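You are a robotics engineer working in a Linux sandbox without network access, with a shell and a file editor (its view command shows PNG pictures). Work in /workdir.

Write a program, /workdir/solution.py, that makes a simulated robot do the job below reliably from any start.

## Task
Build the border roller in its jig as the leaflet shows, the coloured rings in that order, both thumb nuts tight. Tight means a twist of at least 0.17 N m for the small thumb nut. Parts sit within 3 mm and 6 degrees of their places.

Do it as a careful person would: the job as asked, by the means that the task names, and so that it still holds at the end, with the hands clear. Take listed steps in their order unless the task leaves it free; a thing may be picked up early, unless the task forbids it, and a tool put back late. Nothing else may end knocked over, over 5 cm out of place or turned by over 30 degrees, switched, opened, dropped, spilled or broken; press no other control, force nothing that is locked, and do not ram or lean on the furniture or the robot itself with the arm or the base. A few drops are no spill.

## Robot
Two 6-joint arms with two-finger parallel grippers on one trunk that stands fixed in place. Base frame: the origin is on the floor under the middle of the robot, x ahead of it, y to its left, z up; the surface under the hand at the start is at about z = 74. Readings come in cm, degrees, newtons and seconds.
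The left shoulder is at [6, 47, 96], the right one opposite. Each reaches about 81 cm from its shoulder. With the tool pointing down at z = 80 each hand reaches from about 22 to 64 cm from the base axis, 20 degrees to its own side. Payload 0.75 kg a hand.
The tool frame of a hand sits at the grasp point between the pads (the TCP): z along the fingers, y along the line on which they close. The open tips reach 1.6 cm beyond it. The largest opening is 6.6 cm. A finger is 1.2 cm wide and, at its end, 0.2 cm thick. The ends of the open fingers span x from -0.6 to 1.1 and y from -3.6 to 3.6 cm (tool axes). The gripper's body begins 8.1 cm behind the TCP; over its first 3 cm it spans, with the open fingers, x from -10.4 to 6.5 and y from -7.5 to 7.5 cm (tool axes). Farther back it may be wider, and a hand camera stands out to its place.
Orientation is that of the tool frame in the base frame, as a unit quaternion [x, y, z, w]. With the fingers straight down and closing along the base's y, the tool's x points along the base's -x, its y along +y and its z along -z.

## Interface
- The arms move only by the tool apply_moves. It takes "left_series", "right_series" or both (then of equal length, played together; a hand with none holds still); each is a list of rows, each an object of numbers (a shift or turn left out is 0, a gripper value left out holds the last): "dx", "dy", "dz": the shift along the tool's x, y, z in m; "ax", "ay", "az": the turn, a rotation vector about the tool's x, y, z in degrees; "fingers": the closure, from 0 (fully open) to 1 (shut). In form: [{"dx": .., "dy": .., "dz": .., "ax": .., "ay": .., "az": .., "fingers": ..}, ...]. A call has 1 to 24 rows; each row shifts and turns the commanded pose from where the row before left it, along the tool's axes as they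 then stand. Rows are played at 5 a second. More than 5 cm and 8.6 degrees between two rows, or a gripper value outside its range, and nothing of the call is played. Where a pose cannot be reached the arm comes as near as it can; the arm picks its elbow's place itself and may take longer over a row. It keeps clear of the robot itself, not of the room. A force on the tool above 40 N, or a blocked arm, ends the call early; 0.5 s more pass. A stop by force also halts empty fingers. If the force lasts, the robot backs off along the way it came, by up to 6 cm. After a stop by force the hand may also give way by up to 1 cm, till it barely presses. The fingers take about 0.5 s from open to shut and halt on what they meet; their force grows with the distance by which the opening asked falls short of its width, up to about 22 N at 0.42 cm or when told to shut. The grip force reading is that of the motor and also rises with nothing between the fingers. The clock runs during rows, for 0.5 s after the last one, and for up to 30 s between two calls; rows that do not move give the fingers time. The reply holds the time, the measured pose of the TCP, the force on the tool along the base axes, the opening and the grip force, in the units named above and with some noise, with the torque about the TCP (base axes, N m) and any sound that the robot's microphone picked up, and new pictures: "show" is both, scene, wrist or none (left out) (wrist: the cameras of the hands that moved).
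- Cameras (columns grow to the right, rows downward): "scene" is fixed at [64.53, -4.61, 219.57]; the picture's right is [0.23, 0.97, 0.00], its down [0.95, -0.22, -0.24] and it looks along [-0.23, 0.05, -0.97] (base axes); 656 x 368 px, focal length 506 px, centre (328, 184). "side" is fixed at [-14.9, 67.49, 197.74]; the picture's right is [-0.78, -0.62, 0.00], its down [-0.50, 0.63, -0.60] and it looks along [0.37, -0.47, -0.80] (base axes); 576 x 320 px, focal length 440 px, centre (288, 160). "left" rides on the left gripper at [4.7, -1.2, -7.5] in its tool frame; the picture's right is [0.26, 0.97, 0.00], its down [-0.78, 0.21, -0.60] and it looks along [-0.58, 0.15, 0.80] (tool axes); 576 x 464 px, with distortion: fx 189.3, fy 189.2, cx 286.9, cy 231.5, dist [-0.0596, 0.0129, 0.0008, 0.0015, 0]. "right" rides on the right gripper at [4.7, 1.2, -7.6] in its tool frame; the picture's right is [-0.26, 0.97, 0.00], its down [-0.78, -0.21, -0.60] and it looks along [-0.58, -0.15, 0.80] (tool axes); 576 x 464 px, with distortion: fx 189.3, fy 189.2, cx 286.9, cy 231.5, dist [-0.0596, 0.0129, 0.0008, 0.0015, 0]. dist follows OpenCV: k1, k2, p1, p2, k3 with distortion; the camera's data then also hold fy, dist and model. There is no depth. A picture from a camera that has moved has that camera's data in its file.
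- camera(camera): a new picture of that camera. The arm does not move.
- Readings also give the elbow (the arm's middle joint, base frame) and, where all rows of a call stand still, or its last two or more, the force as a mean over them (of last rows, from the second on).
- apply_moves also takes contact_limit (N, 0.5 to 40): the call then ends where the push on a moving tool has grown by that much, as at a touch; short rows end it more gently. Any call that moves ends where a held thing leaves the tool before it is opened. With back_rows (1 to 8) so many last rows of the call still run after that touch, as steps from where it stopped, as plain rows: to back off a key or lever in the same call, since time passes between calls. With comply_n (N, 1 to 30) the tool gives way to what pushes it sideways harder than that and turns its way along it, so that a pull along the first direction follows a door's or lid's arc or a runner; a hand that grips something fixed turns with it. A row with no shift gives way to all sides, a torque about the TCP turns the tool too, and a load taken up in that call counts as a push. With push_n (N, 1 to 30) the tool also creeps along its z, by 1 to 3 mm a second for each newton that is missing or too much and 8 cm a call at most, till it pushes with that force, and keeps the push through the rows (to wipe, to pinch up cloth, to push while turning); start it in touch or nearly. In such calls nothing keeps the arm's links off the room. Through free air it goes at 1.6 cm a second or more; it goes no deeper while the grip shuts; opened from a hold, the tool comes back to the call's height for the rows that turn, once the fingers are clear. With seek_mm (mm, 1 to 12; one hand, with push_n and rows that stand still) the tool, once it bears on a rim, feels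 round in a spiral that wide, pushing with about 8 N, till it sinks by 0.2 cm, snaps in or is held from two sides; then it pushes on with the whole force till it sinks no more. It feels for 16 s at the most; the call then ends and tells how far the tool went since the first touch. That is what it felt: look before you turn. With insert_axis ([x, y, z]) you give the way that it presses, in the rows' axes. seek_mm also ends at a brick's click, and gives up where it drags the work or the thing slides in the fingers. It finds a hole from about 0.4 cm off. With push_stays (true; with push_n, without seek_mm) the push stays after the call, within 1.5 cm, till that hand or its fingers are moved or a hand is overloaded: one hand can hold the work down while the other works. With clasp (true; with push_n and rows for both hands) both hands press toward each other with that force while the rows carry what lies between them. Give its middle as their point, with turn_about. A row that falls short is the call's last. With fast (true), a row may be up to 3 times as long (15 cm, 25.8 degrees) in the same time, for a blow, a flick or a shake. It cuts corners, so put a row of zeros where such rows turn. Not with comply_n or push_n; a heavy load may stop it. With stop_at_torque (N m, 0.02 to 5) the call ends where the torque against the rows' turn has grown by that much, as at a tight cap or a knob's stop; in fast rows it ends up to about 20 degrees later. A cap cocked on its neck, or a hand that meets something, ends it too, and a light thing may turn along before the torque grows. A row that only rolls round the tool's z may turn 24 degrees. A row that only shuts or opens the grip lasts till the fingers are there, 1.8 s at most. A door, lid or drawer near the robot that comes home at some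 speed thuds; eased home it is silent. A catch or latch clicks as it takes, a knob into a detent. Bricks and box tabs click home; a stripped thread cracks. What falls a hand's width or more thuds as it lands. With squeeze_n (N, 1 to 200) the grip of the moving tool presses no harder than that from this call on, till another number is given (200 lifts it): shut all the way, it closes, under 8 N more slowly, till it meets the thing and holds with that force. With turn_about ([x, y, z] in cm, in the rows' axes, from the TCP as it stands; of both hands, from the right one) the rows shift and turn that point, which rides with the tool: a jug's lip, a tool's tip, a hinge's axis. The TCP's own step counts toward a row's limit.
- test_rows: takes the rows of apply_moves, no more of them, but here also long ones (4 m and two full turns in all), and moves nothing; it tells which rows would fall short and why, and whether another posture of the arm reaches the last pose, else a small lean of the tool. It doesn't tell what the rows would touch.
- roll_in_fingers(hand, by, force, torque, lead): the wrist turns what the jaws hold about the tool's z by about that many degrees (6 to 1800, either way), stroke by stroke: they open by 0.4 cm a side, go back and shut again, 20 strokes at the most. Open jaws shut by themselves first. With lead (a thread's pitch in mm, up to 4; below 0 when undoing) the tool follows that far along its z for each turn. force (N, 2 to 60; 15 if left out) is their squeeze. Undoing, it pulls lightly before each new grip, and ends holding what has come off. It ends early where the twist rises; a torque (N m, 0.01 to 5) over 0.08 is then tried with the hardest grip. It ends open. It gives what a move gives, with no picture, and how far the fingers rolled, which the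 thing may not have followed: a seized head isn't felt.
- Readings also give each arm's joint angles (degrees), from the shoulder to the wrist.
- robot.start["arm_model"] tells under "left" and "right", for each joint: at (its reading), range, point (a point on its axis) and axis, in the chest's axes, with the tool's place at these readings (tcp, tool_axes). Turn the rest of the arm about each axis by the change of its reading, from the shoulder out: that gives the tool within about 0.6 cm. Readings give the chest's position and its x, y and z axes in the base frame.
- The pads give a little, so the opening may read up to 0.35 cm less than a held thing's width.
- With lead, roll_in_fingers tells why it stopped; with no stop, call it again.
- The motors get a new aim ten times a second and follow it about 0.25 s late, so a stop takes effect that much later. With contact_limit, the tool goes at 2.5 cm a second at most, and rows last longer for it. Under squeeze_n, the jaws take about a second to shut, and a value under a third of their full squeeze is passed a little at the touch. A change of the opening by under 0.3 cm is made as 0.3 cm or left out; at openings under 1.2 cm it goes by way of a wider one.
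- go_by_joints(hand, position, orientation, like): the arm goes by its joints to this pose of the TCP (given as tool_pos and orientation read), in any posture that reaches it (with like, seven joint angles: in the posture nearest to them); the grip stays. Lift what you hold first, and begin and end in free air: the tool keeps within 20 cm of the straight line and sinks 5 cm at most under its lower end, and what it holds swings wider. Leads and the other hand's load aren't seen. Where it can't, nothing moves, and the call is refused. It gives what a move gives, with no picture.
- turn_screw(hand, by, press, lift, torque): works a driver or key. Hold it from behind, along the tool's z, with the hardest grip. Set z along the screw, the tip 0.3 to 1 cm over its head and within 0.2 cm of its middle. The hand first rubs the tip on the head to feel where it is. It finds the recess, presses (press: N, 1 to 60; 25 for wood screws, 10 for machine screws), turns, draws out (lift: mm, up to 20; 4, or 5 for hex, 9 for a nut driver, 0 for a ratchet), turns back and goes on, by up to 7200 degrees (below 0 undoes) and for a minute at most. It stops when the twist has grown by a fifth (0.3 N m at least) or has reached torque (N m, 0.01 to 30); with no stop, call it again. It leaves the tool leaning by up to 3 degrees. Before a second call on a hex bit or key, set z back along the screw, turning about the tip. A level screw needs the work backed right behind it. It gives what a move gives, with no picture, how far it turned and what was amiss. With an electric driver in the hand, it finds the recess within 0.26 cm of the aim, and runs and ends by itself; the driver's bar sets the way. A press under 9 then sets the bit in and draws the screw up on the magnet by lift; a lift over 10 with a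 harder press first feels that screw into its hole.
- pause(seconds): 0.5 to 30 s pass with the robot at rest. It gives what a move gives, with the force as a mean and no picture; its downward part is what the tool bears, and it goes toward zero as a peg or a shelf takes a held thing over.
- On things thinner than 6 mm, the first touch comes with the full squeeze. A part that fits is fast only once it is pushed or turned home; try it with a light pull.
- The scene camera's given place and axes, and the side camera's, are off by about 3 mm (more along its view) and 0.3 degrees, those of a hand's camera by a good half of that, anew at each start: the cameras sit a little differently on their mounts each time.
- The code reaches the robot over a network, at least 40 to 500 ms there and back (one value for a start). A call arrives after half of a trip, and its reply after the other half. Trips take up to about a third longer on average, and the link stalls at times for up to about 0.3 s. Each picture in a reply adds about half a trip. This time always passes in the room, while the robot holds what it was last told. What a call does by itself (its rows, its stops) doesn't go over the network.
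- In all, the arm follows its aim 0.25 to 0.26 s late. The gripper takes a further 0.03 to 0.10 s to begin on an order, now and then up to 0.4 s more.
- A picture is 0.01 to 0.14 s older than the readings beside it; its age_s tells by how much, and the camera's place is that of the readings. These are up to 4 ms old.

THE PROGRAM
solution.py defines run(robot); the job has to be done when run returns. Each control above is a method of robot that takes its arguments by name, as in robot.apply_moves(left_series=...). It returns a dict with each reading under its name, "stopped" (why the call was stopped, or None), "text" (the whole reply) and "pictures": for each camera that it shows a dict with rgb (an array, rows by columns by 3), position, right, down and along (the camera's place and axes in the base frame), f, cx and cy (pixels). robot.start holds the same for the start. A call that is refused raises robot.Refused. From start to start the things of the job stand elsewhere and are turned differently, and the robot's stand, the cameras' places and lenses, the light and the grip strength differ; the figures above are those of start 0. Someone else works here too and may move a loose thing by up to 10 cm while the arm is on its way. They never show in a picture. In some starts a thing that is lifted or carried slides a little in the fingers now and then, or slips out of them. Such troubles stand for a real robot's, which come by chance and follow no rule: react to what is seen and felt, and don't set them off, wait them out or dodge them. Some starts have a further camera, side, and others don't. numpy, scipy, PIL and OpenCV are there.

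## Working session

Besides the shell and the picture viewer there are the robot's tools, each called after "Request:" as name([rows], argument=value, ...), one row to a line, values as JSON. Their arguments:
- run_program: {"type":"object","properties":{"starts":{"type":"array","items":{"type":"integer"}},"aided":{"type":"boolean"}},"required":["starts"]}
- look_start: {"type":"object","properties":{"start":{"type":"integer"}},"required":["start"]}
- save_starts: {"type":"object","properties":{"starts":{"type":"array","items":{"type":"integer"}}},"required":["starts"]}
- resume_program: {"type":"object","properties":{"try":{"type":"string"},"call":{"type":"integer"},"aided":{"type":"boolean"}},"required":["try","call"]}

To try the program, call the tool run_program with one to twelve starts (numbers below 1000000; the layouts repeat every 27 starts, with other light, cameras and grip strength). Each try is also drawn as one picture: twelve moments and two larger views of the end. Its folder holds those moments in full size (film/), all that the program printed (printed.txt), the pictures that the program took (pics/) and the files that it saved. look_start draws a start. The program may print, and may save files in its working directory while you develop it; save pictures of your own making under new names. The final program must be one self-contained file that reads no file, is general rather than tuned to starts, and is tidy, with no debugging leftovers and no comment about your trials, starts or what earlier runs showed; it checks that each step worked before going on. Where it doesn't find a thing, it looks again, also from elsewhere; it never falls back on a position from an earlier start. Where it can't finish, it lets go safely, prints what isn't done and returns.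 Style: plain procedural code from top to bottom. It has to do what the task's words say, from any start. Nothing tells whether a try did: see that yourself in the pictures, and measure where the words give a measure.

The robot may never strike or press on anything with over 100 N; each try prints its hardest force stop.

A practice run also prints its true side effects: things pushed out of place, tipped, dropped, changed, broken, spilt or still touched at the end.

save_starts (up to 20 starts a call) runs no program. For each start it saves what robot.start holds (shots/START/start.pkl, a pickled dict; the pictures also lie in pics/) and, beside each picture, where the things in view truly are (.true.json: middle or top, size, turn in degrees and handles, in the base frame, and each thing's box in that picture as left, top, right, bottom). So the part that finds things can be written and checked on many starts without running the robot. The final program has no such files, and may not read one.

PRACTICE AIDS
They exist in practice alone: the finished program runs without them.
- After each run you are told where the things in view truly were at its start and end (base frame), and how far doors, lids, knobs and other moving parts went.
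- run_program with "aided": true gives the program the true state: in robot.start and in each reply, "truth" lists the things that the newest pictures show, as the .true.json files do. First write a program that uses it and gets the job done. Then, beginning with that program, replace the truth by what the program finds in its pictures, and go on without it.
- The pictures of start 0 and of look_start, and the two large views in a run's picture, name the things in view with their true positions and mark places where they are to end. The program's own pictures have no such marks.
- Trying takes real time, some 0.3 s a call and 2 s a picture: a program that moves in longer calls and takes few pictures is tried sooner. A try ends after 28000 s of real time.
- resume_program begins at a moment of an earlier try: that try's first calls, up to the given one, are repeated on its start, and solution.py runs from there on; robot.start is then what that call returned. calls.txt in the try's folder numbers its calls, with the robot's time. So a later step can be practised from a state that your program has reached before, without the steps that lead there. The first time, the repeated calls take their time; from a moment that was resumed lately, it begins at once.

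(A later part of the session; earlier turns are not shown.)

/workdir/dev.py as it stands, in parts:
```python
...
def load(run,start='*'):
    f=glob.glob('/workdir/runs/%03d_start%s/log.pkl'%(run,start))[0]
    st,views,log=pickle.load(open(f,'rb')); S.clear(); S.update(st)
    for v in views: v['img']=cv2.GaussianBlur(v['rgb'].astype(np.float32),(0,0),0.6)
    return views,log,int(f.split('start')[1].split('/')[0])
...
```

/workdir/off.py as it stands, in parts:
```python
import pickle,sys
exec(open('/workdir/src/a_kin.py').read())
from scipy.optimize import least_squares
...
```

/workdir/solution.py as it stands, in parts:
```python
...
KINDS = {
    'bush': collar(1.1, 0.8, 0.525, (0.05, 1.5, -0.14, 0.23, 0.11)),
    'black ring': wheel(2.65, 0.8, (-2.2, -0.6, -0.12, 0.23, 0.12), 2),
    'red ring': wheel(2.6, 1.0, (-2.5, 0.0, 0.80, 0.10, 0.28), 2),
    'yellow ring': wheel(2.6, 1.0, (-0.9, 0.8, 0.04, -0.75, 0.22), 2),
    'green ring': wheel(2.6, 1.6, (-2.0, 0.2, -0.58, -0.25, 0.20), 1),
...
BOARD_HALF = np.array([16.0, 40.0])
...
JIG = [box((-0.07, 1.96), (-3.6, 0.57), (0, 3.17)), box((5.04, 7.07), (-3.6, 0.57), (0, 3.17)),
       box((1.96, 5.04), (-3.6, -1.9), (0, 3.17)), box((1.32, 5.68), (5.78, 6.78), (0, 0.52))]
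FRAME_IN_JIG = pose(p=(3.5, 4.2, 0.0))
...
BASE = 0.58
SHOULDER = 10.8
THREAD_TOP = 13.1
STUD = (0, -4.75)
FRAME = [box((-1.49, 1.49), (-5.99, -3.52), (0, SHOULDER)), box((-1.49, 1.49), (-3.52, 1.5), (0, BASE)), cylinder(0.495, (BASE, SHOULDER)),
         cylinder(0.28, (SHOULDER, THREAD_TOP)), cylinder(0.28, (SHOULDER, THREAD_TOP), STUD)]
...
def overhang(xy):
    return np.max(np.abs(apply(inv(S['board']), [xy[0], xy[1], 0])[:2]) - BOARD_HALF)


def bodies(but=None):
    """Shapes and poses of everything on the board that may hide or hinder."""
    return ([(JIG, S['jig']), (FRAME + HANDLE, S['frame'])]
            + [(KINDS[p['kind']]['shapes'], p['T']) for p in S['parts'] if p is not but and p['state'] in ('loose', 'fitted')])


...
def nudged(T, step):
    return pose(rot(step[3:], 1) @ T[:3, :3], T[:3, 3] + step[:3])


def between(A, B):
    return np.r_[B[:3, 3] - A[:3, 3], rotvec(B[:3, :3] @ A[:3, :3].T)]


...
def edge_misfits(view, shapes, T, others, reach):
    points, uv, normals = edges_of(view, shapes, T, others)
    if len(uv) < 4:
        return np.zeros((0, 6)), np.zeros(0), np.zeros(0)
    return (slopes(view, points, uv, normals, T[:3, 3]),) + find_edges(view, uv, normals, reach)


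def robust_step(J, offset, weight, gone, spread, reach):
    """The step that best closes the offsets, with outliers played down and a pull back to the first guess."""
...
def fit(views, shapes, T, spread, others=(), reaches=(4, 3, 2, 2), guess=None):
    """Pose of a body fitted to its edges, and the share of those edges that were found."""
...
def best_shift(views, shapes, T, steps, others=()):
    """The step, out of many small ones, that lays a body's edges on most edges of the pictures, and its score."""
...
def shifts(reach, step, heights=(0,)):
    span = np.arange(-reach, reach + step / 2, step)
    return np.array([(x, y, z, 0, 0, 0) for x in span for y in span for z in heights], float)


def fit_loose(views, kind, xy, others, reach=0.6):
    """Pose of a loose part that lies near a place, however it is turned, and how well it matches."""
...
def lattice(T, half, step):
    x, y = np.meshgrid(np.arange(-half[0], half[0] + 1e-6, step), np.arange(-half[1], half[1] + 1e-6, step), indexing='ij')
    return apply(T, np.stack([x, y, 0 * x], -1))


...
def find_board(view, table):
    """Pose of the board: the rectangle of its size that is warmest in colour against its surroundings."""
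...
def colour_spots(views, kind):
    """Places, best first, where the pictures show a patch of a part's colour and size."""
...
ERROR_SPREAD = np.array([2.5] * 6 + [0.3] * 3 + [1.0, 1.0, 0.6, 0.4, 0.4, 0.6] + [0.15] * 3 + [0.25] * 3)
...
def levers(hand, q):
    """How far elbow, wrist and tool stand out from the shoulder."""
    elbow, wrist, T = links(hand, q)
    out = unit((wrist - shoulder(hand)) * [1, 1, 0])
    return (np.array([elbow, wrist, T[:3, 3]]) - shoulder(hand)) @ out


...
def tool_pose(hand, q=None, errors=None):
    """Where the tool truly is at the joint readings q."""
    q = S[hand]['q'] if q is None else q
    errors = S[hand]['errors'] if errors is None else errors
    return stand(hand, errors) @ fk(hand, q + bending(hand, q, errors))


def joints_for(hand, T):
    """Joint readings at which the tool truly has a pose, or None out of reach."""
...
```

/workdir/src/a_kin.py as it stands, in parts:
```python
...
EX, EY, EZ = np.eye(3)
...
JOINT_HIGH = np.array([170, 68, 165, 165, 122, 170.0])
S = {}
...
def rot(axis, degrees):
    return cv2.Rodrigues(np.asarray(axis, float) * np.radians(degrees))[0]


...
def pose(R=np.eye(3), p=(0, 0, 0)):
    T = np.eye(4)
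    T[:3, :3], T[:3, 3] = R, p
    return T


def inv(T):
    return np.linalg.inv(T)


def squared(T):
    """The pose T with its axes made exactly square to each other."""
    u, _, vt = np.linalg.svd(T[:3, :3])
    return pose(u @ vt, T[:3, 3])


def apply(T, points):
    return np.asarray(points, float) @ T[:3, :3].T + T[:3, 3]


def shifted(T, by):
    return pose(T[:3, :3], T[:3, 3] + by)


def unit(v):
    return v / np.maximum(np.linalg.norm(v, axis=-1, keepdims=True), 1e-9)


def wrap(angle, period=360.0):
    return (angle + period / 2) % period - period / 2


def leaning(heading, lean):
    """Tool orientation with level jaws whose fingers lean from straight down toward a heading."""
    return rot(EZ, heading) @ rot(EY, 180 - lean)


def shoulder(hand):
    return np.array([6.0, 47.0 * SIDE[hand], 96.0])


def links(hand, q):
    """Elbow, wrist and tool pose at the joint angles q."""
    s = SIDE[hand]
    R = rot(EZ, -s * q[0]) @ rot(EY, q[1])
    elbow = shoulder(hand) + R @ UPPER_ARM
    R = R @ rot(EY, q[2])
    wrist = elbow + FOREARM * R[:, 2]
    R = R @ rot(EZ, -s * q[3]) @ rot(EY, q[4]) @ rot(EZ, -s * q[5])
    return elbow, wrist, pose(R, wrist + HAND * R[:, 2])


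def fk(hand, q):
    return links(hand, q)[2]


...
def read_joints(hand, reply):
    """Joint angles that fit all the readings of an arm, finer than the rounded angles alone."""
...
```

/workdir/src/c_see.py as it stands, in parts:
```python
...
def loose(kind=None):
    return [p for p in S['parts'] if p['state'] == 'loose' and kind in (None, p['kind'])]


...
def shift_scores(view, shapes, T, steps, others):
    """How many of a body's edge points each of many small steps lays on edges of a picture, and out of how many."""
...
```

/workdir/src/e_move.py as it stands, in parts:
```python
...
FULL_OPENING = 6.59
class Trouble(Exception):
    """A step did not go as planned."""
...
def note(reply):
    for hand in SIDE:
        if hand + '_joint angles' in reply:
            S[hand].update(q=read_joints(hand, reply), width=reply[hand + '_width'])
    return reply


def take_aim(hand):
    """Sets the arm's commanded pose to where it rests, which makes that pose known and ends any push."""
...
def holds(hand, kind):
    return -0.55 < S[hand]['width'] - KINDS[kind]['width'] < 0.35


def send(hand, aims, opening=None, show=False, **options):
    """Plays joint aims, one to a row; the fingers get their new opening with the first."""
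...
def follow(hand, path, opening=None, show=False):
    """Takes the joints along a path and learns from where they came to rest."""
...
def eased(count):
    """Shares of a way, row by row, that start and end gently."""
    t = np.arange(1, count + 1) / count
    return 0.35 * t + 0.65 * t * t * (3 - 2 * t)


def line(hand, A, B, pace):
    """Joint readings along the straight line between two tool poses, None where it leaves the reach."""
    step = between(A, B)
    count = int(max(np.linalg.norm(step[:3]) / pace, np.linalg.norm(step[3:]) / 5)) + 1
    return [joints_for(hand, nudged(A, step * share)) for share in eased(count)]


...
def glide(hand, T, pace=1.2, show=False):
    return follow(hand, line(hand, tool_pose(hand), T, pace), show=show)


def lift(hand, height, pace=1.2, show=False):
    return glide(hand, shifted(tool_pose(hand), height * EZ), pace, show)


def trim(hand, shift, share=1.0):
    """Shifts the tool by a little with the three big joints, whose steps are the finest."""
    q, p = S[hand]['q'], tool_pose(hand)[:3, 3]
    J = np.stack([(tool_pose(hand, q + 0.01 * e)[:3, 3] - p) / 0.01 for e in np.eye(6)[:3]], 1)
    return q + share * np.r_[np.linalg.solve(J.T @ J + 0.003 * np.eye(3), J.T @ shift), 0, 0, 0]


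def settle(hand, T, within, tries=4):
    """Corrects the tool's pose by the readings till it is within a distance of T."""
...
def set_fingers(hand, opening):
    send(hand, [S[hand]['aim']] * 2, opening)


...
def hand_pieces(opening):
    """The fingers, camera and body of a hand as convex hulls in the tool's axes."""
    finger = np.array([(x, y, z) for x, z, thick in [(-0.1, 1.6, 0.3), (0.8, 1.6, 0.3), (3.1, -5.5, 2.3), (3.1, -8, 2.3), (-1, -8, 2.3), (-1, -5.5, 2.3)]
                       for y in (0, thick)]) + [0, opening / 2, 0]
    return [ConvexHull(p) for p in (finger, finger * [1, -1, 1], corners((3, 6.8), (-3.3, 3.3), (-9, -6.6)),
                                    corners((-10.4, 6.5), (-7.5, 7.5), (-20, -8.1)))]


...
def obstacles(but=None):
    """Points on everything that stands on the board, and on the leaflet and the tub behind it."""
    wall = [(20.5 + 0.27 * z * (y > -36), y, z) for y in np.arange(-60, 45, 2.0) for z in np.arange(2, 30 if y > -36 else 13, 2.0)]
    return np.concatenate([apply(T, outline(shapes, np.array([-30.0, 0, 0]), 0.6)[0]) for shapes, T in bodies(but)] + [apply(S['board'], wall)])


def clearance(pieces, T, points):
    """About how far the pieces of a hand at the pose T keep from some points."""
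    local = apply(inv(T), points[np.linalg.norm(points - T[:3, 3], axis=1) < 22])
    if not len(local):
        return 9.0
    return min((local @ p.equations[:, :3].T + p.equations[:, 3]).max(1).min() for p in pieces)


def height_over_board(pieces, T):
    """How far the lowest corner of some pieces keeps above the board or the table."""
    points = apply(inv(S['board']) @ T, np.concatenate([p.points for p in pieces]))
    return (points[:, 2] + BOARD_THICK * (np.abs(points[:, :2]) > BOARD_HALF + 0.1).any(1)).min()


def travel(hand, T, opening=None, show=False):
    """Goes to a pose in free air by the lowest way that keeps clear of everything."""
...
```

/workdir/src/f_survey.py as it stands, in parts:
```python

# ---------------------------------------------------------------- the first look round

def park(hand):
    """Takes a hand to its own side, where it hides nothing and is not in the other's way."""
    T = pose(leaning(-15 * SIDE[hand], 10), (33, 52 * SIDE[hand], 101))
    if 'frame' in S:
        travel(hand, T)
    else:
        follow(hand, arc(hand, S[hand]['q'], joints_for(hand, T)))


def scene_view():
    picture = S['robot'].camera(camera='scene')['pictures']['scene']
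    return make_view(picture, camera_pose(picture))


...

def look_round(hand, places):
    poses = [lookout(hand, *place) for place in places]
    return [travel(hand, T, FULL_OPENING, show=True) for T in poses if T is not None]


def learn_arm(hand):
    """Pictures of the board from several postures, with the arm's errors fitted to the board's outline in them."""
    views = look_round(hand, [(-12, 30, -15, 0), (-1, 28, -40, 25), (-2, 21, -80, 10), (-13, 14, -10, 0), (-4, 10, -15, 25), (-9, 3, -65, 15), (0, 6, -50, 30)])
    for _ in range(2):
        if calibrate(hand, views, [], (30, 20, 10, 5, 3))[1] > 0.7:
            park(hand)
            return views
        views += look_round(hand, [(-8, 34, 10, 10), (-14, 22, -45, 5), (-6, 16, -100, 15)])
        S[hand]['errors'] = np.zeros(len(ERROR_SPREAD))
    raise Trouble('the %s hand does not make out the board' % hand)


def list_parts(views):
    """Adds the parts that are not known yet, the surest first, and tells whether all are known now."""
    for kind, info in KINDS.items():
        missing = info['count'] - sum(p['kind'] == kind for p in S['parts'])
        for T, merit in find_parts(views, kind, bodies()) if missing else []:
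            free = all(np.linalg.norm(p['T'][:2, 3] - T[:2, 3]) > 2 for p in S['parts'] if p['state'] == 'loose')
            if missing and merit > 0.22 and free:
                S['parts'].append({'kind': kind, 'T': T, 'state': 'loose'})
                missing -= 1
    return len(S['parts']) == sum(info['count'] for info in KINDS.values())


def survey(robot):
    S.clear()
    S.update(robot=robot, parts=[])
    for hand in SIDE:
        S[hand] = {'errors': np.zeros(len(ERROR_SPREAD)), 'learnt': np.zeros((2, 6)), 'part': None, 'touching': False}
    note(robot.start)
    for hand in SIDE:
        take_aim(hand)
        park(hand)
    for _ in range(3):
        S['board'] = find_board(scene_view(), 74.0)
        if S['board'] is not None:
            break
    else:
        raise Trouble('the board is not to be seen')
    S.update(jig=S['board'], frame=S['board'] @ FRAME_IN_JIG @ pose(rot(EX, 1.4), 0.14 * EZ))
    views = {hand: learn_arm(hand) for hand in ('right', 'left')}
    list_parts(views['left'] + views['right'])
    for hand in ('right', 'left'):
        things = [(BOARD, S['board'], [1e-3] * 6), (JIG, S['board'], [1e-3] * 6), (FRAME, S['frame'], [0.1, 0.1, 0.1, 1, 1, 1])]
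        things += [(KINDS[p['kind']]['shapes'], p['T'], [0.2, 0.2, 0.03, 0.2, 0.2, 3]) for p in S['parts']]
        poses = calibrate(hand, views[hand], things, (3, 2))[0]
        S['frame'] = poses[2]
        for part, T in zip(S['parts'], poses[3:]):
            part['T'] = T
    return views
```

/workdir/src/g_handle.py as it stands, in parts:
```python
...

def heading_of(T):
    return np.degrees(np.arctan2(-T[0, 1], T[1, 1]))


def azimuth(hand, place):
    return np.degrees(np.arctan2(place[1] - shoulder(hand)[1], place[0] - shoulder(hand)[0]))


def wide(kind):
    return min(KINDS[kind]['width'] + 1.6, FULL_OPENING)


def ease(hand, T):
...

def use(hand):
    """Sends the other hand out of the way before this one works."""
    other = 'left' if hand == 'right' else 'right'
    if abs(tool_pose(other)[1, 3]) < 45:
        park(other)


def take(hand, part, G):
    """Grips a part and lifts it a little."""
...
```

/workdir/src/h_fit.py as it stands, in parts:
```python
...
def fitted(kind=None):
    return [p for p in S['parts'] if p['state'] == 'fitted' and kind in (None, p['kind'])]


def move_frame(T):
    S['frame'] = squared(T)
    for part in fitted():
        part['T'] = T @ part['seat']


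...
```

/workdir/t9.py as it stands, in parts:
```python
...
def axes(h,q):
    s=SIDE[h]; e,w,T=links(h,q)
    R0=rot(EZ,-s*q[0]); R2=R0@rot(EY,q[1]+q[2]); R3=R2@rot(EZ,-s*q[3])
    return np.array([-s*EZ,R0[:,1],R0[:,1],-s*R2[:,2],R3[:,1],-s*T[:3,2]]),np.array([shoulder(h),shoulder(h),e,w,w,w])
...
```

```bash
cd /workdir && python - <<'EOF'
def sub(f, pairs):
    s=open(f).read()
    for a,b in pairs:
        assert s.count(a)==1,(f,a,s.count(a))
        s=s.replace(a,b)
    open(f,'w').write(s)
sub('src/f_survey.py',[
('''# ---------------------------------------------------------------- the first look round
''','''# ---------------------------------------------------------------- looking round

# Places over the board (x, y toward the hand's own side) from which a hand looks, with its heading and lean.
LOOKOUTS = [(-12, 30, -15, 0), (-1, 28, -40, 25), (-2, 21, -80, 10), (-13, 14, -10, 0), (-4, 10, -15, 25), (-9, 3, -65, 15), (0, 6, -50, 30)]
MORE_LOOKOUTS = [(-8, 34, 10, 10), (-14, 22, -45, 5), (-6, 16, -100, 15), (4, 34, -10, 20), (3, 18, -20, 30), (-18, 6, -30, 0)]

'''),
('''def scene_view():''','''def use(hand):
    """Sends the other hand out of the way before this one works."""
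    other = 'left' if hand == 'right' else 'right'
    if abs(tool_pose(other)[1, 3]) < 45:
        park(other)


def scene_view():'''),
('''def look_round(hand, places):
''','''def look_round(hand, places):
    use(hand)
'''),
('''look_round(hand, [(-12, 30, -15, 0), (-1, 28, -40, 25), (-2, 21, -80, 10), (-13, 14, -10, 0), (-4, 10, -15, 25), (-9, 3, -65, 15), (0, 6, -50, 30)])''','look_round(hand, LOOKOUTS)'),
('''            park(hand)
            return views
        views += look_round(hand, [(-8, 34, 10, 10), (-14, 22, -45, 5), (-6, 16, -100, 15)])''','''            return views
        views += look_round(hand, MORE_LOOKOUTS)'''),
('''for p in S['parts'] if p['state'] == 'loose')''','''for p in loose())'''),
('''def survey(robot):
    S.clear()
    S.update(robot=robot, parts=[])
    for hand in SIDE:
        S[hand] = {'errors': np.zeros(len(ERROR_SPREAD)), 'learnt': np.zeros((2, 6)), 'part': None, 'touching': False}
    note(robot.start)
    for hand in SIDE:
''','''def search(place):
    """Looks round a place, and then over the whole table, till all parts are known again."""
    hand = 'left' if place[1] > S['board'][1, 3] + 2 else 'right'
    side, views = SIDE[hand], []
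    x, y, _ = apply(inv(S['board']), place)
    for heading in azimuth(hand, place) + np.array([0, -50, 50]):
        views += look_round(hand, [(x - 10 * np.cos(np.radians(heading)), side * (y - 10 * np.sin(np.radians(heading))), side * heading, 0)])
        if views and list_parts(views):
            return
    for places in (LOOKOUTS, MORE_LOOKOUTS):
        for hand in sorted(SIDE, key=lambda h: -SIDE[h] * side):
            views += look_round(hand, places)
            if list_parts(views):
                return


def survey():
    """Finds the board, the errors of both arms and the parts."""
    for hand in SIDE:
'''),
('''            part['T'] = T
    return views''','''            part['T'] = T'''),
])
sub('src/a_kin.py',[('''def links(hand, q):''','''def azimuth(hand, place):
    return np.degrees(np.arctan2(place[1] - shoulder(hand)[1], place[0] - shoulder(hand)[0]))


def links(hand, q):'''),
('''def shoulder(hand):''','''def heading_of(T):
    return np.degrees(np.arctan2(-T[0, 1], T[1, 1]))


def like_before(T, before, period):
    """The pose T turned about its own axis, as far as that changes nothing, to be nearest to an earlier one."""
    x = T[:3, :3].T @ before[:3, 0]
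    turn = np.degrees(np.arctan2(x[1], x[0]))
    return T @ pose(rot(EZ, turn - wrap(turn, period) if period else turn))


def shoulder(hand):''')])
EOF
git -C /workdir status >/dev/null 2>&1; mv src/g_handle.py src/h_handle.py; rm src/h_fit.py
cat > src/g_work.py <<'EOF'


# ---------------------------------------------------------------- measuring the work in the jig

ORDER = ['bush', 'core', 'black ring', 'red ring', 'yellow ring', 'green ring', 'yellow ring', 'red ring', 'black ring', 'end disc', 'bush',
         'side plate', 'nut', 'nut']
PIVOT = pose(p=(0, -5.5, 1.0))
CORE_FOOT = BASE + KINDS['bush']['height']
CORE_TOP = CORE_FOOT + 8.5
NUT_TIGHT = SHOULDER + KINDS['side plate']['height']
NUT_LOOSE = NUT_TIGHT + 0.6


def keyed(kind):
    """Whether a part has the square hole that goes on the core."""
    return KINDS[kind]['period'] == 90 and kind != 'core'


def free_turn(kind):
    """The steps in which a part may be turned in its place; 0 where any turn will do."""
    return KINDS[kind]['period'] * (kind != 'core')


def next_seat(kind):
    """Where the next part belongs, in the frame's axes."""
    if kind == 'side plate':
        return pose(p=(0, STUD[1] / 2, SHOULDER))
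    if kind == 'nut':
        return pose(p=(0, 0 if fitted('nut') else STUD[1], NUT_LOOSE))
    level = BASE + sum(KINDS[p['kind']]['height'] for p in fitted())
    return fitted('core')[0]['seat'] @ pose(p=(level - CORE_FOOT) * EZ) if keyed(kind) else pose(p=level * EZ)


def catch_levels(kind):
    """The heights in the frame of the edges that a part may catch on."""
    return [CORE_TOP] if keyed(kind) else [THREAD_TOP] + [SHOULDER] * (kind in ('bush', 'core'))


def over_seat(part):
    """Whether a part that is not fitted yet is on the axle or the stud that it goes on."""
    return np.linalg.norm((inv(S['frame']) @ part['T'] - next_seat(part['kind']))[:2, 3]) < 1.2


def move_frame(T):
    S['frame'] = squared(T)
    for part in fitted():
        part['T'] = S['frame'] @ part['seat']


def move_core(seat):
    """Puts the core, with the rings on it, at a pose in the frame."""
    change = seat @ inv(fitted('core')[0]['seat'])
    for part in fitted():
        if KINDS[part['kind']]['period'] == 90:
            part['seat'] = squared(change @ part['seat'])
    move_frame(S['frame'])


def move_board(T):
    """Puts the board, with the loose parts on it, at a new pose."""
    change = T @ inv(S['board'])
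    for part in loose():
        if overhang(part['T'][:2, 3]) < 0:
            part['T'] = change @ part['T']
    S['board'] = T


def placed(parts):
    return [(KINDS[p['kind']]['shapes'], p['T']) for p in parts]


def fit_work(view, others):
    """Fits the jig, the frame in it and the core on the frame, each within its play, and tells how well they match."""
    cores = fitted('core')
    spread = np.array([0.4, 0.4, 0.1, 0.08, 0.08, 0.4] + [0.04, 0.08, 0.015, 0.15 if cores else 0.6, 0.15, 1.5]
                      + [0.012, 0.012, 0.005, 0.1, 0.1, 20] * len(cores))
    for core in cores:
        starts = [core['T'] @ pose(rot(EZ, turn)) for turn in range(-15, 16, 3)]
        T = best_shift([view], KINDS['core']['shapes'], starts, shifts(0.2, 0.1), bodies() + others)
        move_core(inv(S['frame']) @ like_before(core['T'], T, 0))
    for reach in (6, 4, 3, 2, 2):
        chain = [([(JIG, S['jig'])], S['jig']), ([(FRAME, S['frame'])] + placed(fitted('side plate')), S['frame'] @ PIVOT)]
        chain += [(placed(p for p in fitted() if KINDS[p['kind']]['period'] == 90), core['T']) for core in cores]
        guesses = [S['board'], S['jig'] @ FRAME_IN_JIG @ PIVOT @ pose(rot(EX, 0.0 if cores else 1.2))]
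        guesses += [like_before(S['frame'] @ pose(p=CORE_FOOT * EZ), core['T'], 0) for core in cores]
        rows = []
        for k, (things, _) in enumerate(chain):
            for shapes, T in things:
                J, offset, weight = edge_misfits(view, shapes, T, bodies() + others, reach)
                blocks = [np.c_[J[:, :3], J[:, 3:] + np.radians(np.cross((T - at)[:3, 3], J[:, :3]))] * (i <= k) for i, (_, at) in enumerate(chain)]
                rows.append((np.hstack(blocks), offset, weight, np.full(len(J), 0.3 if shapes[0]['half'][0] > 2.5 else 1.0)))
        J, offset, weight, share = map(np.concatenate, zip(*rows))
        step = robust_step(J, offset, weight * share, np.concatenate([between(guess, at) for guess, (_, at) in zip(guesses, chain)]), spread, reach)
        moves = [nudged(at, s) @ inv(at) for (_, at), s in zip(chain, step.reshape(-1, 6))]
        for core in cores:
            move_core(inv(S['frame']) @ moves[2] @ core['T'])
        S['jig'] = moves[0] @ S['jig']
        move_frame(moves[0] @ moves[1] @ S['frame'])
    return (weight * share * np.exp(-0.5 * ((offset - J @ step) / 0.6) ** 2)).sum() / (share.sum() + 8)


def see_held(hand, view, others=()):
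    """Measures how the part sits in the fingers, also after it has slid in them."""
    arm, tool = S[hand], tool_pose(hand, view['q'])
    shapes, before, spread = KINDS[arm['part']['kind']]['shapes'], tool @ arm['grip'], (0.15, 0.15, 0.15, 2, 2, 2)
    T, match = fit([view], shapes, before, spread, others)
    if match < 0.6:
        starts = [tool @ pose(rot(EY, tilt), 1.2 * EZ) @ pose(p=-1.2 * EZ) @ arm['grip'] for tilt in range(-30, 31, 5)]
        steps = shifts(1.0, 0.1)[:, :2] @ np.c_[tool[:3, [0, 2]].T, np.zeros((2, 3))]
        slid, better = fit([view], shapes, best_shift([view], shapes, starts, steps, others), spread, others)
        T, match = (slid, better) if better > match + 0.1 else (T, match)
    change = between(arm['grip'], inv(tool) @ T)
    steady = np.linalg.norm(change[:3]) < 0.1 and np.linalg.norm(change[3:]) < 2
    arm['grip'] = nudged(arm['grip'], change * (0.4 if steady else 1.0))
    arm['part']['T'] = tool @ arm['grip']
    return match


def see_work(hand, view):
    """Measures the held part and the work in the jig in one picture, and searches wider where the work has moved."""
    arm = S[hand]
    if arm['part']:
        see_held(hand, view, bodies())
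    held = placed([arm['part']] if arm['part'] else [])
    jig, frame, cores = S['jig'], S['frame'], [core['seat'] for core in fitted('core')]

    def fit_from(shift):
        S['jig'] = shifted(jig, shift)
        move_frame(shifted(frame, shift))
        for seat in cores:
            move_core(seat)
        return fit_work(view, held)
    steps = shifts(1.5, 0.1)
    scores = sum(shift_scores(view, shapes, T, steps, bodies() + held)[0] for shapes, T in [(JIG, jig), (FRAME, frame)] + placed(fitted()))
    starts = [np.zeros(3), steps[np.argmax(scores), :3]]
    matches = [fit_from(shift) for shift in starts[:1 + (np.linalg.norm(starts[1]) > 0.15)]]
    if len(matches) > 1 and matches[1] < matches[0] + 0.02:
        fit_from(starts[0])
    if max(matches) < 0.25:
        S['astray'] = True
        raise Trouble('the frame is not where it was')
    slid = (S['jig'] - S['board'])[:3, 3] * [1, 1, 0]
    if np.linalg.norm(slid) > 0.5:
        move_board(shifted(S['board'], slid))
    return max(matches)


def fit_upright(view, part, starts, steps):
    """Pose and match of a part that stands near one of some poses on the frame."""
    shapes, others = KINDS[part['kind']]['shapes'], bodies(part)
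    return fit([view], shapes, best_shift([view], shapes, starts, steps, others), (0.05, 0.05, 0.2, 0.5, 0.5, 3), others, (3, 2, 2))


def find_on_axle(part, view):
    """Pose and match of a part that is on its seat, stuck above it or caught on an edge."""
    kind = part['kind']
    seat = like_before(S['frame'] @ next_seat(kind), part['T'], free_turn(kind))
    room = catch_levels(kind)[-1] - next_seat(kind)[2, 3]
    upward = shifts(0, 1, np.arange(-0.3, 0.31, 0.05))
    T, match = fit_upright(view, part, [seat], upward)
    stuck = fit_upright(view, part, [seat @ pose(p=h * EZ) for h in np.arange(0.6, room + 0.3, 0.6)], upward)
    caught = fit_upright(view, part, [seat @ pose(rot(EZ, turn), room * EZ) for turn in range(-40, 41, 10)], shifts(0.4, 0.1))
    higher = max(stuck, caught, key=lambda f: f[1])
    return higher if higher[1] > match + 0.1 else (T, match)


def find_board_again():
    """Finds the board, with all that stands on it, from the scene camera."""
    for hand in SIDE:
        park(hand)
    T = find_board(scene_view(), 74.0)
    if T is None:
        raise Trouble('the board is not to be seen')
    if np.linalg.norm((T - S['scene board'])[:3, 3]) > 1.0:
        move_board(T @ inv(S['scene board']) @ S['first board'])
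    S.update(jig=S['board'], astray=False)
    move_frame(S['board'] @ FRAME_IN_JIG)
EOF
python - <<'EOF'
s=open('/workdir/src/g_work.py').read()
s=s.replace("""    if np.linalg.norm((T - S['scene board'])[:3, 3]) > 1.0:
        move_board(T @ inv(S['scene board']) @ S['first board'])
    S.update(jig=S['board'], astray=False)
    move_frame(S['board'] @ FRAME_IN_JIG)
""","""    move_board(T)
    S.update(jig=T, astray=False)
    move_frame(T @ FRAME_IN_JIG)
""")
open('/workdir/src/g_work.py','w').write(s)
EOF
cat > src/h_handle.py <<'EOF'


# ---------------------------------------------------------------- choosing how to take a part

TIP_HEIGHT = {'core': 4.0, 'nut': 0.45, 'green ring': 0.3, 'side plate': 0.1}


def grasp(kind, heading, lean):
    """The tool's pose in a part's axes, with the pads on its middle and the tips just above its foot."""
    R = leaning(heading, lean)
    pad = np.array([0.35 + 0.3 * min(lean / 25, 1), 0, 1.6])
    lowest = (R @ ([0.8, 0, 1.6] - pad))[2]
    return pose(R, (TIP_HEIGHT.get(kind, 0.15) - lowest) * EZ - R @ pad)


def wide(kind):
    return min(KINDS[kind]['width'] + 1.6, FULL_OPENING)


def ease(hand, T):
    """From 1 for an easy posture down to 0 at a joint's limit, the full stretch or a straight wrist."""
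    q = joints_for(hand, T)
    if q is None:
        return -1.0
    spare = (q[2] - 26) / 14, (q[4] - 10) / 14, (140 - abs(q[3])) / 70, (165 - abs(q[5])) / 40, *(JOINT_HIGH - q)[[1, 2, 4]] / 12
    return min(*spare, 1.0) - (abs(q[3]) + abs(q[5])) / 900


def rate(hand, T, rise, pieces, points):
    """How easy and how clear a pose and the way straight up from it are."""
    merit = min(ease(hand, T), ease(hand, shifted(T, rise * EZ)))
    if merit > 0:
        merit = min(merit, min(clearance(pieces, shifted(T, h * EZ), points) for h in np.linspace(0, rise, 3)) / 0.7)
    return merit if height_over_board(pieces, T) > 0 else -1.0


def grasps(hand, part, leans):
    """The grasps that a hand can use on a part, each with its merit."""
    kind = part['kind']
    headings = {'core': (0, 90, 180, 270), 'side plate': (90, 270)}.get(kind, range(0, 360, 6))
    pieces, points = hand_pieces(wide(kind)), obstacles(part)
    rated = [(rate(hand, part['T'] @ G, 5, pieces, points), G) for lean in leans for G in (grasp(kind, h, lean) for h in headings)]
    return [(merit, G) for merit, G in rated if merit > 0]


def release_level(kind, G):
    """How low in the frame a part is carried: to its seat, or till the hand's body nears the top of the axle."""
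    return max(THREAD_TOP - G[2, 3] + 7.0 / G[2, 2], next_seat(kind)[2, 3] + 0.15)


def best_turn(hand, part, G):
    """Merit and pose of the best way in which a part, held by a grasp, can be let down to its seat."""
    kind, seat = part['kind'], next_seat(part['kind'])
    pieces, points = hand_pieces(KINDS[kind]['width'] + 0.8), obstacles(part)
    low = max(release_level(kind, G), seat[2, 3] + 0.5)
    turns = np.arange(0, 360, free_turn(kind)) if free_turn(kind) else np.arange(-90, 91, 10) - heading_of(G)
    options = [S['frame'] @ seat @ pose(rot(EZ, turn)) for turn in turns]
    return max(((rate(hand, shifted(T, (low - seat[2, 3]) * EZ) @ G, THREAD_TOP + 0.8 - low, pieces, points), T) for T in options), key=lambda o: o[0])


def plan_fitting(parts):
    """The best part, hand and grasp to bring one of some like parts straight to its seat, with its merit."""
    best = (0.0, None, None, None)
    for part in parts:
        for hand in SIDE:
            options = grasps(hand, part, (30, 40) if part['kind'] in ('side plate', 'nut') else (30,))
            for merit, G in sorted(options, key=lambda o: -o[0]):
                if merit > best[0]:
                    merit = min(merit, best_turn(hand, part, G)[0]) - (G[2, 2] > -0.8) * 0.15
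                    best = max(best, (merit, part, hand, G), key=lambda b: b[0])
    return best


def plan_moving(parts):
    """The best part, hand and grasp to take one of some like parts to a free spot."""
    options = [(merit - 0.4 * (1 + (part['T'] @ G)[2, 2]), part, hand, G)
               for part in parts for hand in SIDE for merit, G in grasps(hand, part, (0, 15, 30, 42))]
    if not options:
        raise Trouble('the %s is out of reach' % parts[0]['kind'])
    return max(options, key=lambda o: o[0])


def free_spot(hand, part, G):
    """A pose on the board, clear of all else, where this hand can put a part and the left one take it well."""
    kind, points = part['kind'], obstacles(part)
    pieces, best = hand_pieces(wide(kind)), (0.0, None)
    for spot in lattice(S['board'], BOARD_HALF - 4, 2.0).reshape(-1, 3):
        gap = np.linalg.norm(points[:, :2] - spot[:2], axis=1).min() - max(KINDS[kind]['radius'], 3.8 * (kind == 'side plate'))
        bound = min(gap / 2.5, 1.0) - np.linalg.norm(spot - S['frame'][:3, 3]) / 100
        if bound > best[0]:
            bound = min(bound, np.median([rate('left', shifted(grasp(kind, azimuth('left', spot) + d, 30), spot), 5, pieces, points) for d in (-30, 0, 30)]))
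        for d in (0, -20, 20, -40, 40):
            if bound > best[0]:
                T = pose(rot(EZ, azimuth(hand, spot) + d - heading_of(G)), spot)
                best = max(best, (min(bound, rate(hand, T @ G, 5, pieces, points)), T), key=lambda b: b[0])
    if best[1] is None:
        raise Trouble('no free spot for the ' + kind)
    return best[1]


# ---------------------------------------------------------------- taking and putting down

def lose(part):
    """Strikes a part off the list, so that it is searched for from where it was last."""
    S.update(parts=[p for p in S['parts'] if p is not part], missed=part['T'][:3, 3])


def see_again(part, view):
    """Measures a loose part anew where it was last seen."""
    kind, before, others = part['kind'], part['T'], bodies(part)
    T, match = find_on_axle(part, view) if over_seat(part) else fit_loose([view], kind, before[:2, 3], others, 0.8)
    if match < 0.55 and not over_seat(part):
        spots = [xy for xy, _ in colour_spots([view], kind) if 0.5 < np.linalg.norm(xy - before[:2, 3]) < 4]
        T, match = max([(T, match)] + [fit_loose([view], kind, xy, others, 0.8) for xy in spots], key=lambda f: f[1])
    if match < 0.3:
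        lose(part)
        raise Trouble('the %s is not where it was' % kind)
    part['T'] = like_before(T, before, KINDS[kind]['period'])
    change = between(before, part['T'])
    if np.linalg.norm(change[:2]) > 1.2 or abs(change[5]) > 15:
        raise Trouble('the %s has moved' % kind)
    return match


def let_go(hand):
    """Opens the fingers a little; the part that they held counts as loose where it is."""
    arm = S[hand]
    part, arm['part'] = arm['part'], None
    if part:
        part.update(state='loose', T=tool_pose(hand) @ arm['grip'])
    set_fingers(hand, min(max(arm['width'], 2.0) + 1.1, FULL_OPENING))
    arm['touching'] = False


def take(hand, part, G):
    """Grips a part and lifts it a little."""
    kind, arm = part['kind'], S[hand]
    use(hand)
    see_again(part, travel(hand, shifted(part['T'] @ G, (5.5 if kind == 'core' else 4.5) * EZ), wide(kind), show=True))
    take_aim(hand)
    hover = KINDS[kind]['height'] + 0.9
    see_again(part, glide(hand, shifted(part['T'] @ G, hover * EZ), show=True))
    goal = part['T'] @ G
    settle(hand, shifted(goal, hover * EZ), 0.25, 2)
    glide(hand, shifted(goal, 0.25 * EZ), 0.5)
    settle(hand, goal, 0.1)
    grip = inv(tool_pose(hand)) @ part['T']
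    if np.linalg.norm((tool_pose(hand) - goal)[:3, 3]) < 0.35:
        set_fingers(hand, 0)
    if not holds(hand, kind):
        let_go(hand)
        lift(hand, 4)
        raise Trouble('the fingers missed the ' + kind)
    grip[1, 3] = 0
    arm.update(part=part, grip=grip)
    part['state'] = 'held'
    see_held(hand, lift(hand, 3, show=True))


def put_down(hand, T):
    """Sets the held part down on the board, lets go and looks where it lies."""
    arm = S[hand]
    part = arm['part']
    see_held(hand, travel(hand, shifted(T, 2.5 * EZ) @ inv(arm['grip']), show=True))
    goal = T @ inv(arm['grip'])
    glide(hand, shifted(goal, 0.3 * EZ), 0.6)
    arm['touching'] = True
    settle(hand, goal, 0.12, 2)
    let_go(hand)
    see_again(part, lift(hand, 5, show=True))


def fetch(kind):
    """Gets a part of a kind into a hand that can bring it to its seat, by way of a free spot if need be."""
    if not loose(kind):
        search(S['board'][:3, 3])
    if not loose(kind):
        raise Trouble('no %s is to be seen' % kind)
    merit, part, hand, G = plan_fitting(loose(kind))
    if merit < 0.45:
        _, part, hand, G = plan_moving(loose(kind))
        spot = free_spot(hand, part, G)
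        take(hand, part, G)
        put_down(hand, spot)
        merit, part, hand, G = plan_fitting([part])
        if part is None:
            raise Trouble('no hand can bring the %s to its place' % kind)
    take(hand, part, G)
    return hand
EOF
cat > src/i_stack.py <<'EOF'


# ---------------------------------------------------------------- putting parts on the axle

def held_pose(hand):
    return tool_pose(hand) @ S[hand]['grip']


def level_of(hand):
    """The height of the held part's foot in the jig."""
    return apply(inv(S['jig']), held_pose(hand)[:3, 3])[2]


def target(hand, level):
    """The pose of the held part when it is right over its seat at a height in the frame."""
    kind = S[hand]['part']['kind']
    seat = next_seat(kind)
    seat[2, 3] = level
    return like_before(S['frame'] @ seat, S[hand]['chosen'], free_turn(kind))


def steer(hand, poses, pace, show=False):
    """Takes the held part through some poses in one call."""
    tools = [tool_pose(hand)] + [T @ inv(S[hand]['grip']) for T in poses]
    return follow(hand, [q for A, B in zip(tools, tools[1:]) for q in line(hand, A, B, pace)], show=show)


def align(hand, T, within, degrees, tries):
    """Brings the held part to a pose by the readings."""
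    for _ in range(tries):
        miss = between(held_pose(hand), T)
        if abs(miss[5]) > degrees or np.linalg.norm(miss[3:5]) > 1.2 or np.linalg.norm(miss[:3]) > 0.6:
            steer(hand, [T], 0.7)
        elif np.linalg.norm(miss[:2]) > within or abs(miss[2]) > 0.1:
            follow(hand, [trim(hand, miss[:3], 0.8)])
        else:
            break


def dip(hand, depth):
    """Lowers the tool by the shoulder joint alone, which keeps it closest to a straight way."""
    q = S[hand]['q']
    turn = np.degrees(depth / levers(hand, q)[2]) * np.eye(6)[1]
    follow(hand, [q + turn * share for share in (0.35, 0.7, 1.0)])


def peck(hand, edge, aside):
    """Lowers the held part lightly on the edge that it has to pass."""
    easy = edge > catch_levels(S[hand]['part']['kind'])[-1]
    align(hand, nudged(target(hand, edge + 0.25), aside), 0.08 if easy else 0.04, 1.0, 6)
    S[hand]['touching'] = True
    dip(hand, level_of(hand) - edge + 0.45)
    if 0.1 < edge - level_of(hand) < 0.5:
        dip(hand, 0.35)


def hook(hand, edge, aside):
    """Tips the held ring, sets it lightly on the core, draws its low corner against the core's and rights it."""
    goal = nudged(target(hand, edge), aside)
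    low = max((goal[:3, :3] @ rot(EZ, turn) @ EX for turn in range(45, 360, 90)), key=lambda way: way @ S['frame'][:3, 1])

    def tipped(degrees, along, height):
        return nudged(goal, np.r_[along * low + height * EZ, degrees * np.cross(EZ, low)])
    align(hand, tipped(9, 0.4, 0.45), 0.1, 1.5, 4)
    S[hand]['touching'] = True
    steer(hand, [tipped(9, 0.4, -0.3), tipped(9, -0.35, -0.3)], 0.2)
    steer(hand, [tipped(0, -0.35, -0.5), tipped(0, 0, -0.7)], 0.2)


def seek(hand, edge, aside):
    """Lets the robot feel round on the edge that the held part has to pass."""
    arm = S[hand]
    align(hand, nudged(target(hand, edge + 0.4), aside), 0.08, 1.0, 4)
    below = joints_for(hand, shifted(tool_pose(hand), -2 * EZ))
    arm['touching'] = True
    send(hand, [arm['aim']] * 3, push_n=2, seek_mm=3, insert_axis=unit((inv(fk(hand, arm['q'])) @ fk(hand, below))[:3, 3]).tolist())


def pass_edge(hand, edge):
    """Tries in turn, measuring anew each time, till the held part has passed an edge."""
    arm = S[hand]
    kind = arm['part']['kind']
    for attempt in range(12):
        ahead, left, turn = S['chance'].normal(size=3) * min(attempt / 4, 1) * [0.08, 0.04, 0.8]
        aside = np.r_[rot(EZ, heading_of(tool_pose(hand))) @ [ahead + (0.12 if keyed(kind) else 0.05), left, 0], 0, 0, turn]
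        (seek if attempt % 3 == 2 else hook if keyed(kind) else peck)(hand, edge, aside)
        if edge - level_of(hand) > 0.42:
            return
        lift(hand, edge + 0.4 - level_of(hand), 0.3)
        arm['touching'] = False
        see_work(hand, steer(hand, [target(hand, edge + 0.5 if edge == SHOULDER else THREAD_TOP + 0.8)], 0.7, show=True))
    raise Trouble('the %s does not go on' % kind)


def check_seat(hand, part):
    """Lifts the empty hand and looks whether a part has got down to its seat; if not, it stays a loose part."""
    kind, seat = part['kind'], next_seat(part['kind'])
    rise = THREAD_TOP + 1.2 - apply(inv(S['frame']), part['T'][:3, 3])[2]
    part['T'] = like_before(S['frame'] @ seat, part['T'], free_turn(kind))
    view = lift(hand, max(rise, 1.0), show=True)
    see_work(hand, view)
    T, match = find_on_axle(part, view)
    at = inv(S['frame']) @ T
    part['T'] = T
    if match < 0.25:
        lose(part)
        raise Trouble('the %s is not on the frame' % kind)
    if at[2, 3] - seat[2, 3] > 0.35:
        raise Trouble('the %s is not down on its seat' % kind)
    part.update(state='fitted', seat=seat if keyed(kind) else like_before(seat, at, free_turn(kind)))
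    move_frame(S['frame'])


def put_on(hand):
    """Threads the held part on, lets it down as far as the hand can follow and lets go."""
    arm = S[hand]
    part = arm['part']
    kind = part['kind']
    merit, arm['chosen'] = best_turn(hand, part, inv(arm['grip']))
    if merit <= 0:
        raise Trouble('the %s sits badly in the fingers' % kind)
    see_work(hand, travel(hand, target(hand, THREAD_TOP + 1.0) @ inv(arm['grip']), show=True))
    for edge in catch_levels(kind):
        pass_edge(hand, edge)
    depth = level_of(hand) - release_level(kind, inv(arm['grip']))
    if depth > 0.1:
        glide(hand, shifted(tool_pose(hand), -depth * S['frame'][:3, 2]), 0.5)
    let_go(hand)
    check_seat(hand, part)
EOF
cat > src/j_nuts.py <<'EOF'


# ---------------------------------------------------------------- tightening the nuts

NUT_LEAN = 38
NUT_OPENING = 3.4
TIGHT_TWIST = 0.2


def nut_grasp(nut, heading, above):
    """The tool's pose round a nut at a heading, some way above where it holds the nut when that is tight."""
    return shifted(grasp('nut', heading, NUT_LEAN), apply(S['frame'], [*nut['seat'][:2, 3], NUT_TIGHT + above]))


def stroke_ends(hand, nut):
    """The headings between which a hand can swing round a nut, clockwise from the first to the second."""
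    pieces, points, middle, ends = hand_pieces(NUT_OPENING), obstacles(nut), azimuth(hand, nut['T'][:3, 3]), []
    for way in (1, -1):
        turn = 0
        while turn < 60 and rate(hand, nut_grasp(nut, middle + way * (turn + 5), 0.2), 2.5, pieces, points) > 0.2:
            turn += 5
        ends.append(middle + way * turn)
    return ends


def swing(hand, nut, headings, heights, show=False):
    shares = eased(int(abs(headings[1] - headings[0]) / 6) + 1)
    poses = [nut_grasp(nut, np.interp(s, (0, 1), headings), np.interp(s, (0, 1), heights)) for s in shares]
    return follow(hand, [joints_for(hand, T) for T in poses], show=show)


def see_nut(hand, nut, view):
    """Measures the work, and how far a nut is still above the side plate."""
    see_work(hand, view)
    start = S['frame'] @ pose(p=[*nut['seat'][:2, 3], (NUT_TIGHT + NUT_LOOSE) / 2])
    T, match = fit_upright(view, nut, [start], shifts(0, 1, np.arange(-0.5, 0.51, 0.04)))
    if match < 0.25:
        raise Trouble('a nut is not to be seen on its thread')
    nut['seat'][2, 3] = apply(inv(S['frame']), T[:3, 3])[2]
    return nut['seat'][2, 3] - NUT_TIGHT


def tighten(nut):
    """Turns a nut down stroke by stroke, till it is seen on the plate and the twist has twice been high enough."""
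    hand = max(SIDE, key=lambda h: np.subtract(*stroke_ends(h, nut)))
    arm, (first, last) = S[hand], stroke_ends(hand, nut)
    if first - last < 30:
        raise Trouble('no hand can turn a nut')
    use(hand)
    see_nut(hand, nut, travel(hand, nut_grasp(nut, first, 3.2), NUT_OPENING, show=True))
    take_aim(hand)
    glide(hand, nut_grasp(nut, first, 0.3), 0.6)
    twists, firm = [], 0
    for stroke in range(int(3600 / (first - last))):
        settle(hand, nut_grasp(nut, first, 0.25), 0.18, 2)
        arm['touching'] = True
        set_fingers(hand, 0)
        if not holds(hand, 'nut'):
            raise Trouble('the fingers missed a nut')
        swing(hand, nut, (first, last), (0.25, 0.1))
        twists.append(arm['twist'])
        let_go(hand)
        firm = firm + 1 if twists[-1] - nut.setdefault('free twist', twists[0]) > TIGHT_TWIST else 0
        if not firm:
            nut['free twist'] = np.median(twists)
        view = swing(hand, nut, (last, first), (0.1, 0.25), show=firm > 1 or stroke % 6 == 0)
        if view and see_nut(hand, nut, view) < 0.2 and firm > 1:
            nut['tight'] = True
            lift(hand, 3.5)
            return
    raise Trouble('a nut does not get tight')
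EOF
cat > src/k_main.py <<'EOF'


# ---------------------------------------------------------------- the job

def free_hands():
    """Empties the hands after a setback: what they hold is set down, and what has slipped out is looked for."""
    for hand in SIDE:
        arm = S[hand]
        part, arm['touching'] = arm['part'], False
        if part and holds(hand, part['kind']):
            put_down(hand, free_spot(hand, part, inv(arm['grip'])))
        elif part or arm['shut']:
            let_go(hand)
            if part and over_seat(part):
                check_seat(hand, part)
            elif part:
                lose(part)


def still_to_do():
    nuts = sum(nut.get('tight', False) for nut in fitted('nut'))
    return ['fit the ' + kind for kind in ORDER[len(fitted()):]] + ['tighten a nut'] * (2 - nuts)


def next_step():
    """Puts right what a setback has left, and then tightens a nut that is on or fits the next part."""
    free_hands()
    if S['astray']:
        find_board_again()
    if S['missed'] is not None:
        place, S['missed'] = S['missed'], None
        search(place)
    slack = [nut for nut in fitted('nut') if not nut.get('tight')]
    if slack:
        tighten(slack[0])
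    else:
        put_on(fetch(ORDER[len(fitted())]))


def clear_hands():
    """Lets go of everything and takes both hands away from the work."""
    for step in [free_hands] + [lambda h=hand: (let_go(h), lift(h, 3), park(h)) for hand in SIDE if abs(tool_pose(hand)[1, 3]) < 45]:
        try:
            step()
        except Trouble as trouble:
            print('While clearing the hands:', trouble)


def run(robot):
    S.clear()
    S.update(robot=robot, parts=[], missed=None, astray=False, chance=np.random.default_rng(0))
    for hand in SIDE:
        S[hand] = {'errors': np.zeros(len(ERROR_SPREAD)), 'learnt': np.zeros((2, 6)), 'part': None, 'touching': False, 'shut': False}
    note(robot.start)
    try:
        survey()
    except Trouble as trouble:
        print('Not done, because %s: %s.' % (trouble, ', '.join(still_to_do())))
        return
    work()


def work():
    setbacks = 0
    while still_to_do() and setbacks < 7:
        try:
            next_step()
            setbacks = 0
        except Trouble as trouble:
            print('Setback:', trouble)
            setbacks += 1
    clear_hands()
    print('Not done: %s.' % ', '.join(still_to_do()) if still_to_do() else 'The roller is built and both nuts are tight.')
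EOF
python - <<'EOF'
s=open('/workdir/src/e_move.py').read()
s=s.replace("S[hand].update(q=read_joints(hand, reply), width=reply[hand + '_width'])","S[hand].update(q=read_joints(hand, reply), width=reply[hand + '_width'], twist=reply[hand + '_wrist_torque'][2])")
open('/workdir/src/e_move.py','w').write(s)
EOF
cat > src/z_dev.py <<'EOF'


# ---- dev
import pickle, time
DEV = {'n': 0, 'log': [], 'truth': None, 'views': [], 'quiet': False, 't0': time.time()}
np.set_printoptions(linewidth=200, suppress=True, precision=2, legacy='1.25')
_out = []
def say(*a):
    _out.append('%4d %4.0f ' % (DEV['n'], DEV.get('last', {}).get('clock', 0)) + ' '.join('%.2f' % x if isinstance(x, float) else str(x) for x in a))
    with open('dev.txt', 'a') as f: f.write(_out[-1] + '\n')
_print = print
def print(*a): say(*a); _print(DEV['n'], *a)
class Spy:
    def __init__(self, robot): self.r = robot; self.start = robot.start; self.Refused = robot.Refused
    def __getattr__(self, name):
        f = getattr(self.r, name)
        def call(**kw):
            r = f(**kw); DEV['n'] += 1; DEV['last'] = r
            if r.get('truth'): DEV['truth'] = r['truth']
            DEV['log'].append((DEV['n'], name, kw, {k: v for k, v in r.items() if k != 'pictures'}))
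            extra = [l for l in r['text'].split('\n') if l and not l.startswith(('left_', 'right_', 'chest', 'left j', 'right j', 'clock', 'truth', 'the left tool went', 'the right tool went'))]
            if extra and name != 'camera': say('   TEXT', str(extra)[:200])
            return r
        return call
def slim(v): return {k: x for k, x in v.items() if k != 'img'}
def state(): return pickle.loads(pickle.dumps({k: v for k, v in S.items() if k != 'robot'}))
def wrap_fn(name, after, before=None):
    f = globals()[name]
    def g(*a, **k):
        if before: before(*a, **k)
        r = f(*a, **k); after(r, *a, **k); return r
    globals()[name] = g
def checkpoint(tag):
    pickle.dump(state(), open('cp_%d.pkl' % DEV['n'], 'wb')); say('CP', tag, 'real %.0f' % (time.time() - DEV['t0']))
def restore(robot, folder, n):
    S.clear(); S.update(pickle.load(open('/workdir/runs/%s/cp_%d.pkl' % (folder, n), 'rb'))); S['robot'] = Spy(robot); DEV['n'] = n
def dump():
    for v in DEV['views']: v['rgb'] = cv2.imencode('.jpg', v['rgb'], [cv2.IMWRITE_JPEG_QUALITY, 98, cv2.IMWRITE_JPEG_SAMPLING_FACTOR, cv2.IMWRITE_JPEG_SAMPLING_FACTOR_444])[1]
    pickle.dump((state(), DEV['views'], DEV['log']), open('log.pkl', 'wb'))
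def rel(hand, goal):
    m = between(goal, held_pose(hand)); h = rot(EZ, -heading_of(tool_pose(hand)))
    return 'f%.2f l%.2f z%.2f t%.1f,%.1f y%.1f' % (*(h @ m[:3]), *(h @ m[3:]))
def _view(v, hand, reply): v['n'] = DEV['n']; DEV['views'].append(dict(slim(v), S=state()))
wrap_fn('hand_view', _view)
for _m in ('peck', 'hook', 'seek'):
    wrap_fn(_m, lambda r, hand, edge, aside, m=_m: say('  ', m, edge, 'OK' if edge - level_of(hand) > 0.42 else 'no', rel(hand, target(hand, edge)), 'hd %.0f' % (heading_of(tool_pose(hand)) - azimuth(hand, tool_pose(hand)[:3, 3]))))
wrap_fn('see_held', lambda r, hand, *a: say('     held', r, between(DEV['g'], S[hand]['grip'])), lambda hand, *a: DEV.update(g=S[hand]['grip']))
wrap_fn('see_work', lambda r, hand, v: say('     work', r, 'moved', between(DEV['f'], S['frame'])[[0, 1, 2, 5]], 'jig', S['jig'][:3, 3]), lambda *a: DEV.update(f=S['frame']))
wrap_fn('see_again', lambda r, part, v: say('     again', r, between(DEV['p'], part['T'])), lambda part, v: DEV.update(p=part['T']))
wrap_fn('find_on_axle', lambda r, part, v: say('     axle', r[1], (inv(S['frame']) @ r[0] - next_seat(part['kind']))[:3, 3]))
wrap_fn('see_nut', lambda r, *a: say('     nut', r))
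wrap_fn('swing', lambda r, hand, nut, hd, *a, **k: hd[0] > hd[1] and say('   stroke', hand, hd[0] - hd[1], 'twist', float(S[hand]['twist']), between(nut_grasp(nut, hd[1], 0.1), tool_pose(hand))[:3]))
wrap_fn('plan_fitting', lambda r, parts: say(' plan', parts[0]['kind'], r[0], r[2], r[1] and r[1]['T'][:3, 3]))
wrap_fn('plan_moving', lambda r, parts: say(' move', parts[0]['kind'], r[0], r[2], r[1]['T'][:3, 3]))
wrap_fn('take', lambda r, hand, part, G: say(' took', S[hand]['width'], DEV['last'].get(hand + '_gripper_force'), between(inv(G), S[hand]['grip'])))
wrap_fn('list_parts', lambda r, views: say(' list', len(views), r, len(S['parts'])))
wrap_fn('next_step', lambda r: None, lambda: checkpoint(still_to_do()[0]))
_run = run
def run(robot):
    try: dev_run(robot)
    finally: dump(); _print('real %.0f s' % (time.time() - DEV['t0']))
EOF
cat > src/x_run.py <<'EOF'
def dev_run(robot):
    _run(Spy(robot))
EOF
sed -i "s/for v in views: v\['img'\]=cv2.GaussianBlur(v\['rgb'\].astype(np.float32),(0,0),0.6)/for v in views:\n        if v['rgb'].ndim<3: v['rgb']=cv2.imdecode(v['rgb'],1)\n        v['img']=cv2.GaussianBlur(v['rgb'].astype(np.float32),(0,0),0.6)/" dev.py
./build.sh && python -m pyflakes solution.py 2>&1 | head; df -h /workdir | tail -1; du -sh runs
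```

```text
python3.13: No module named pyflakes
/dev/vda        252G  2.1G   80G   3% /
530M	runs
```

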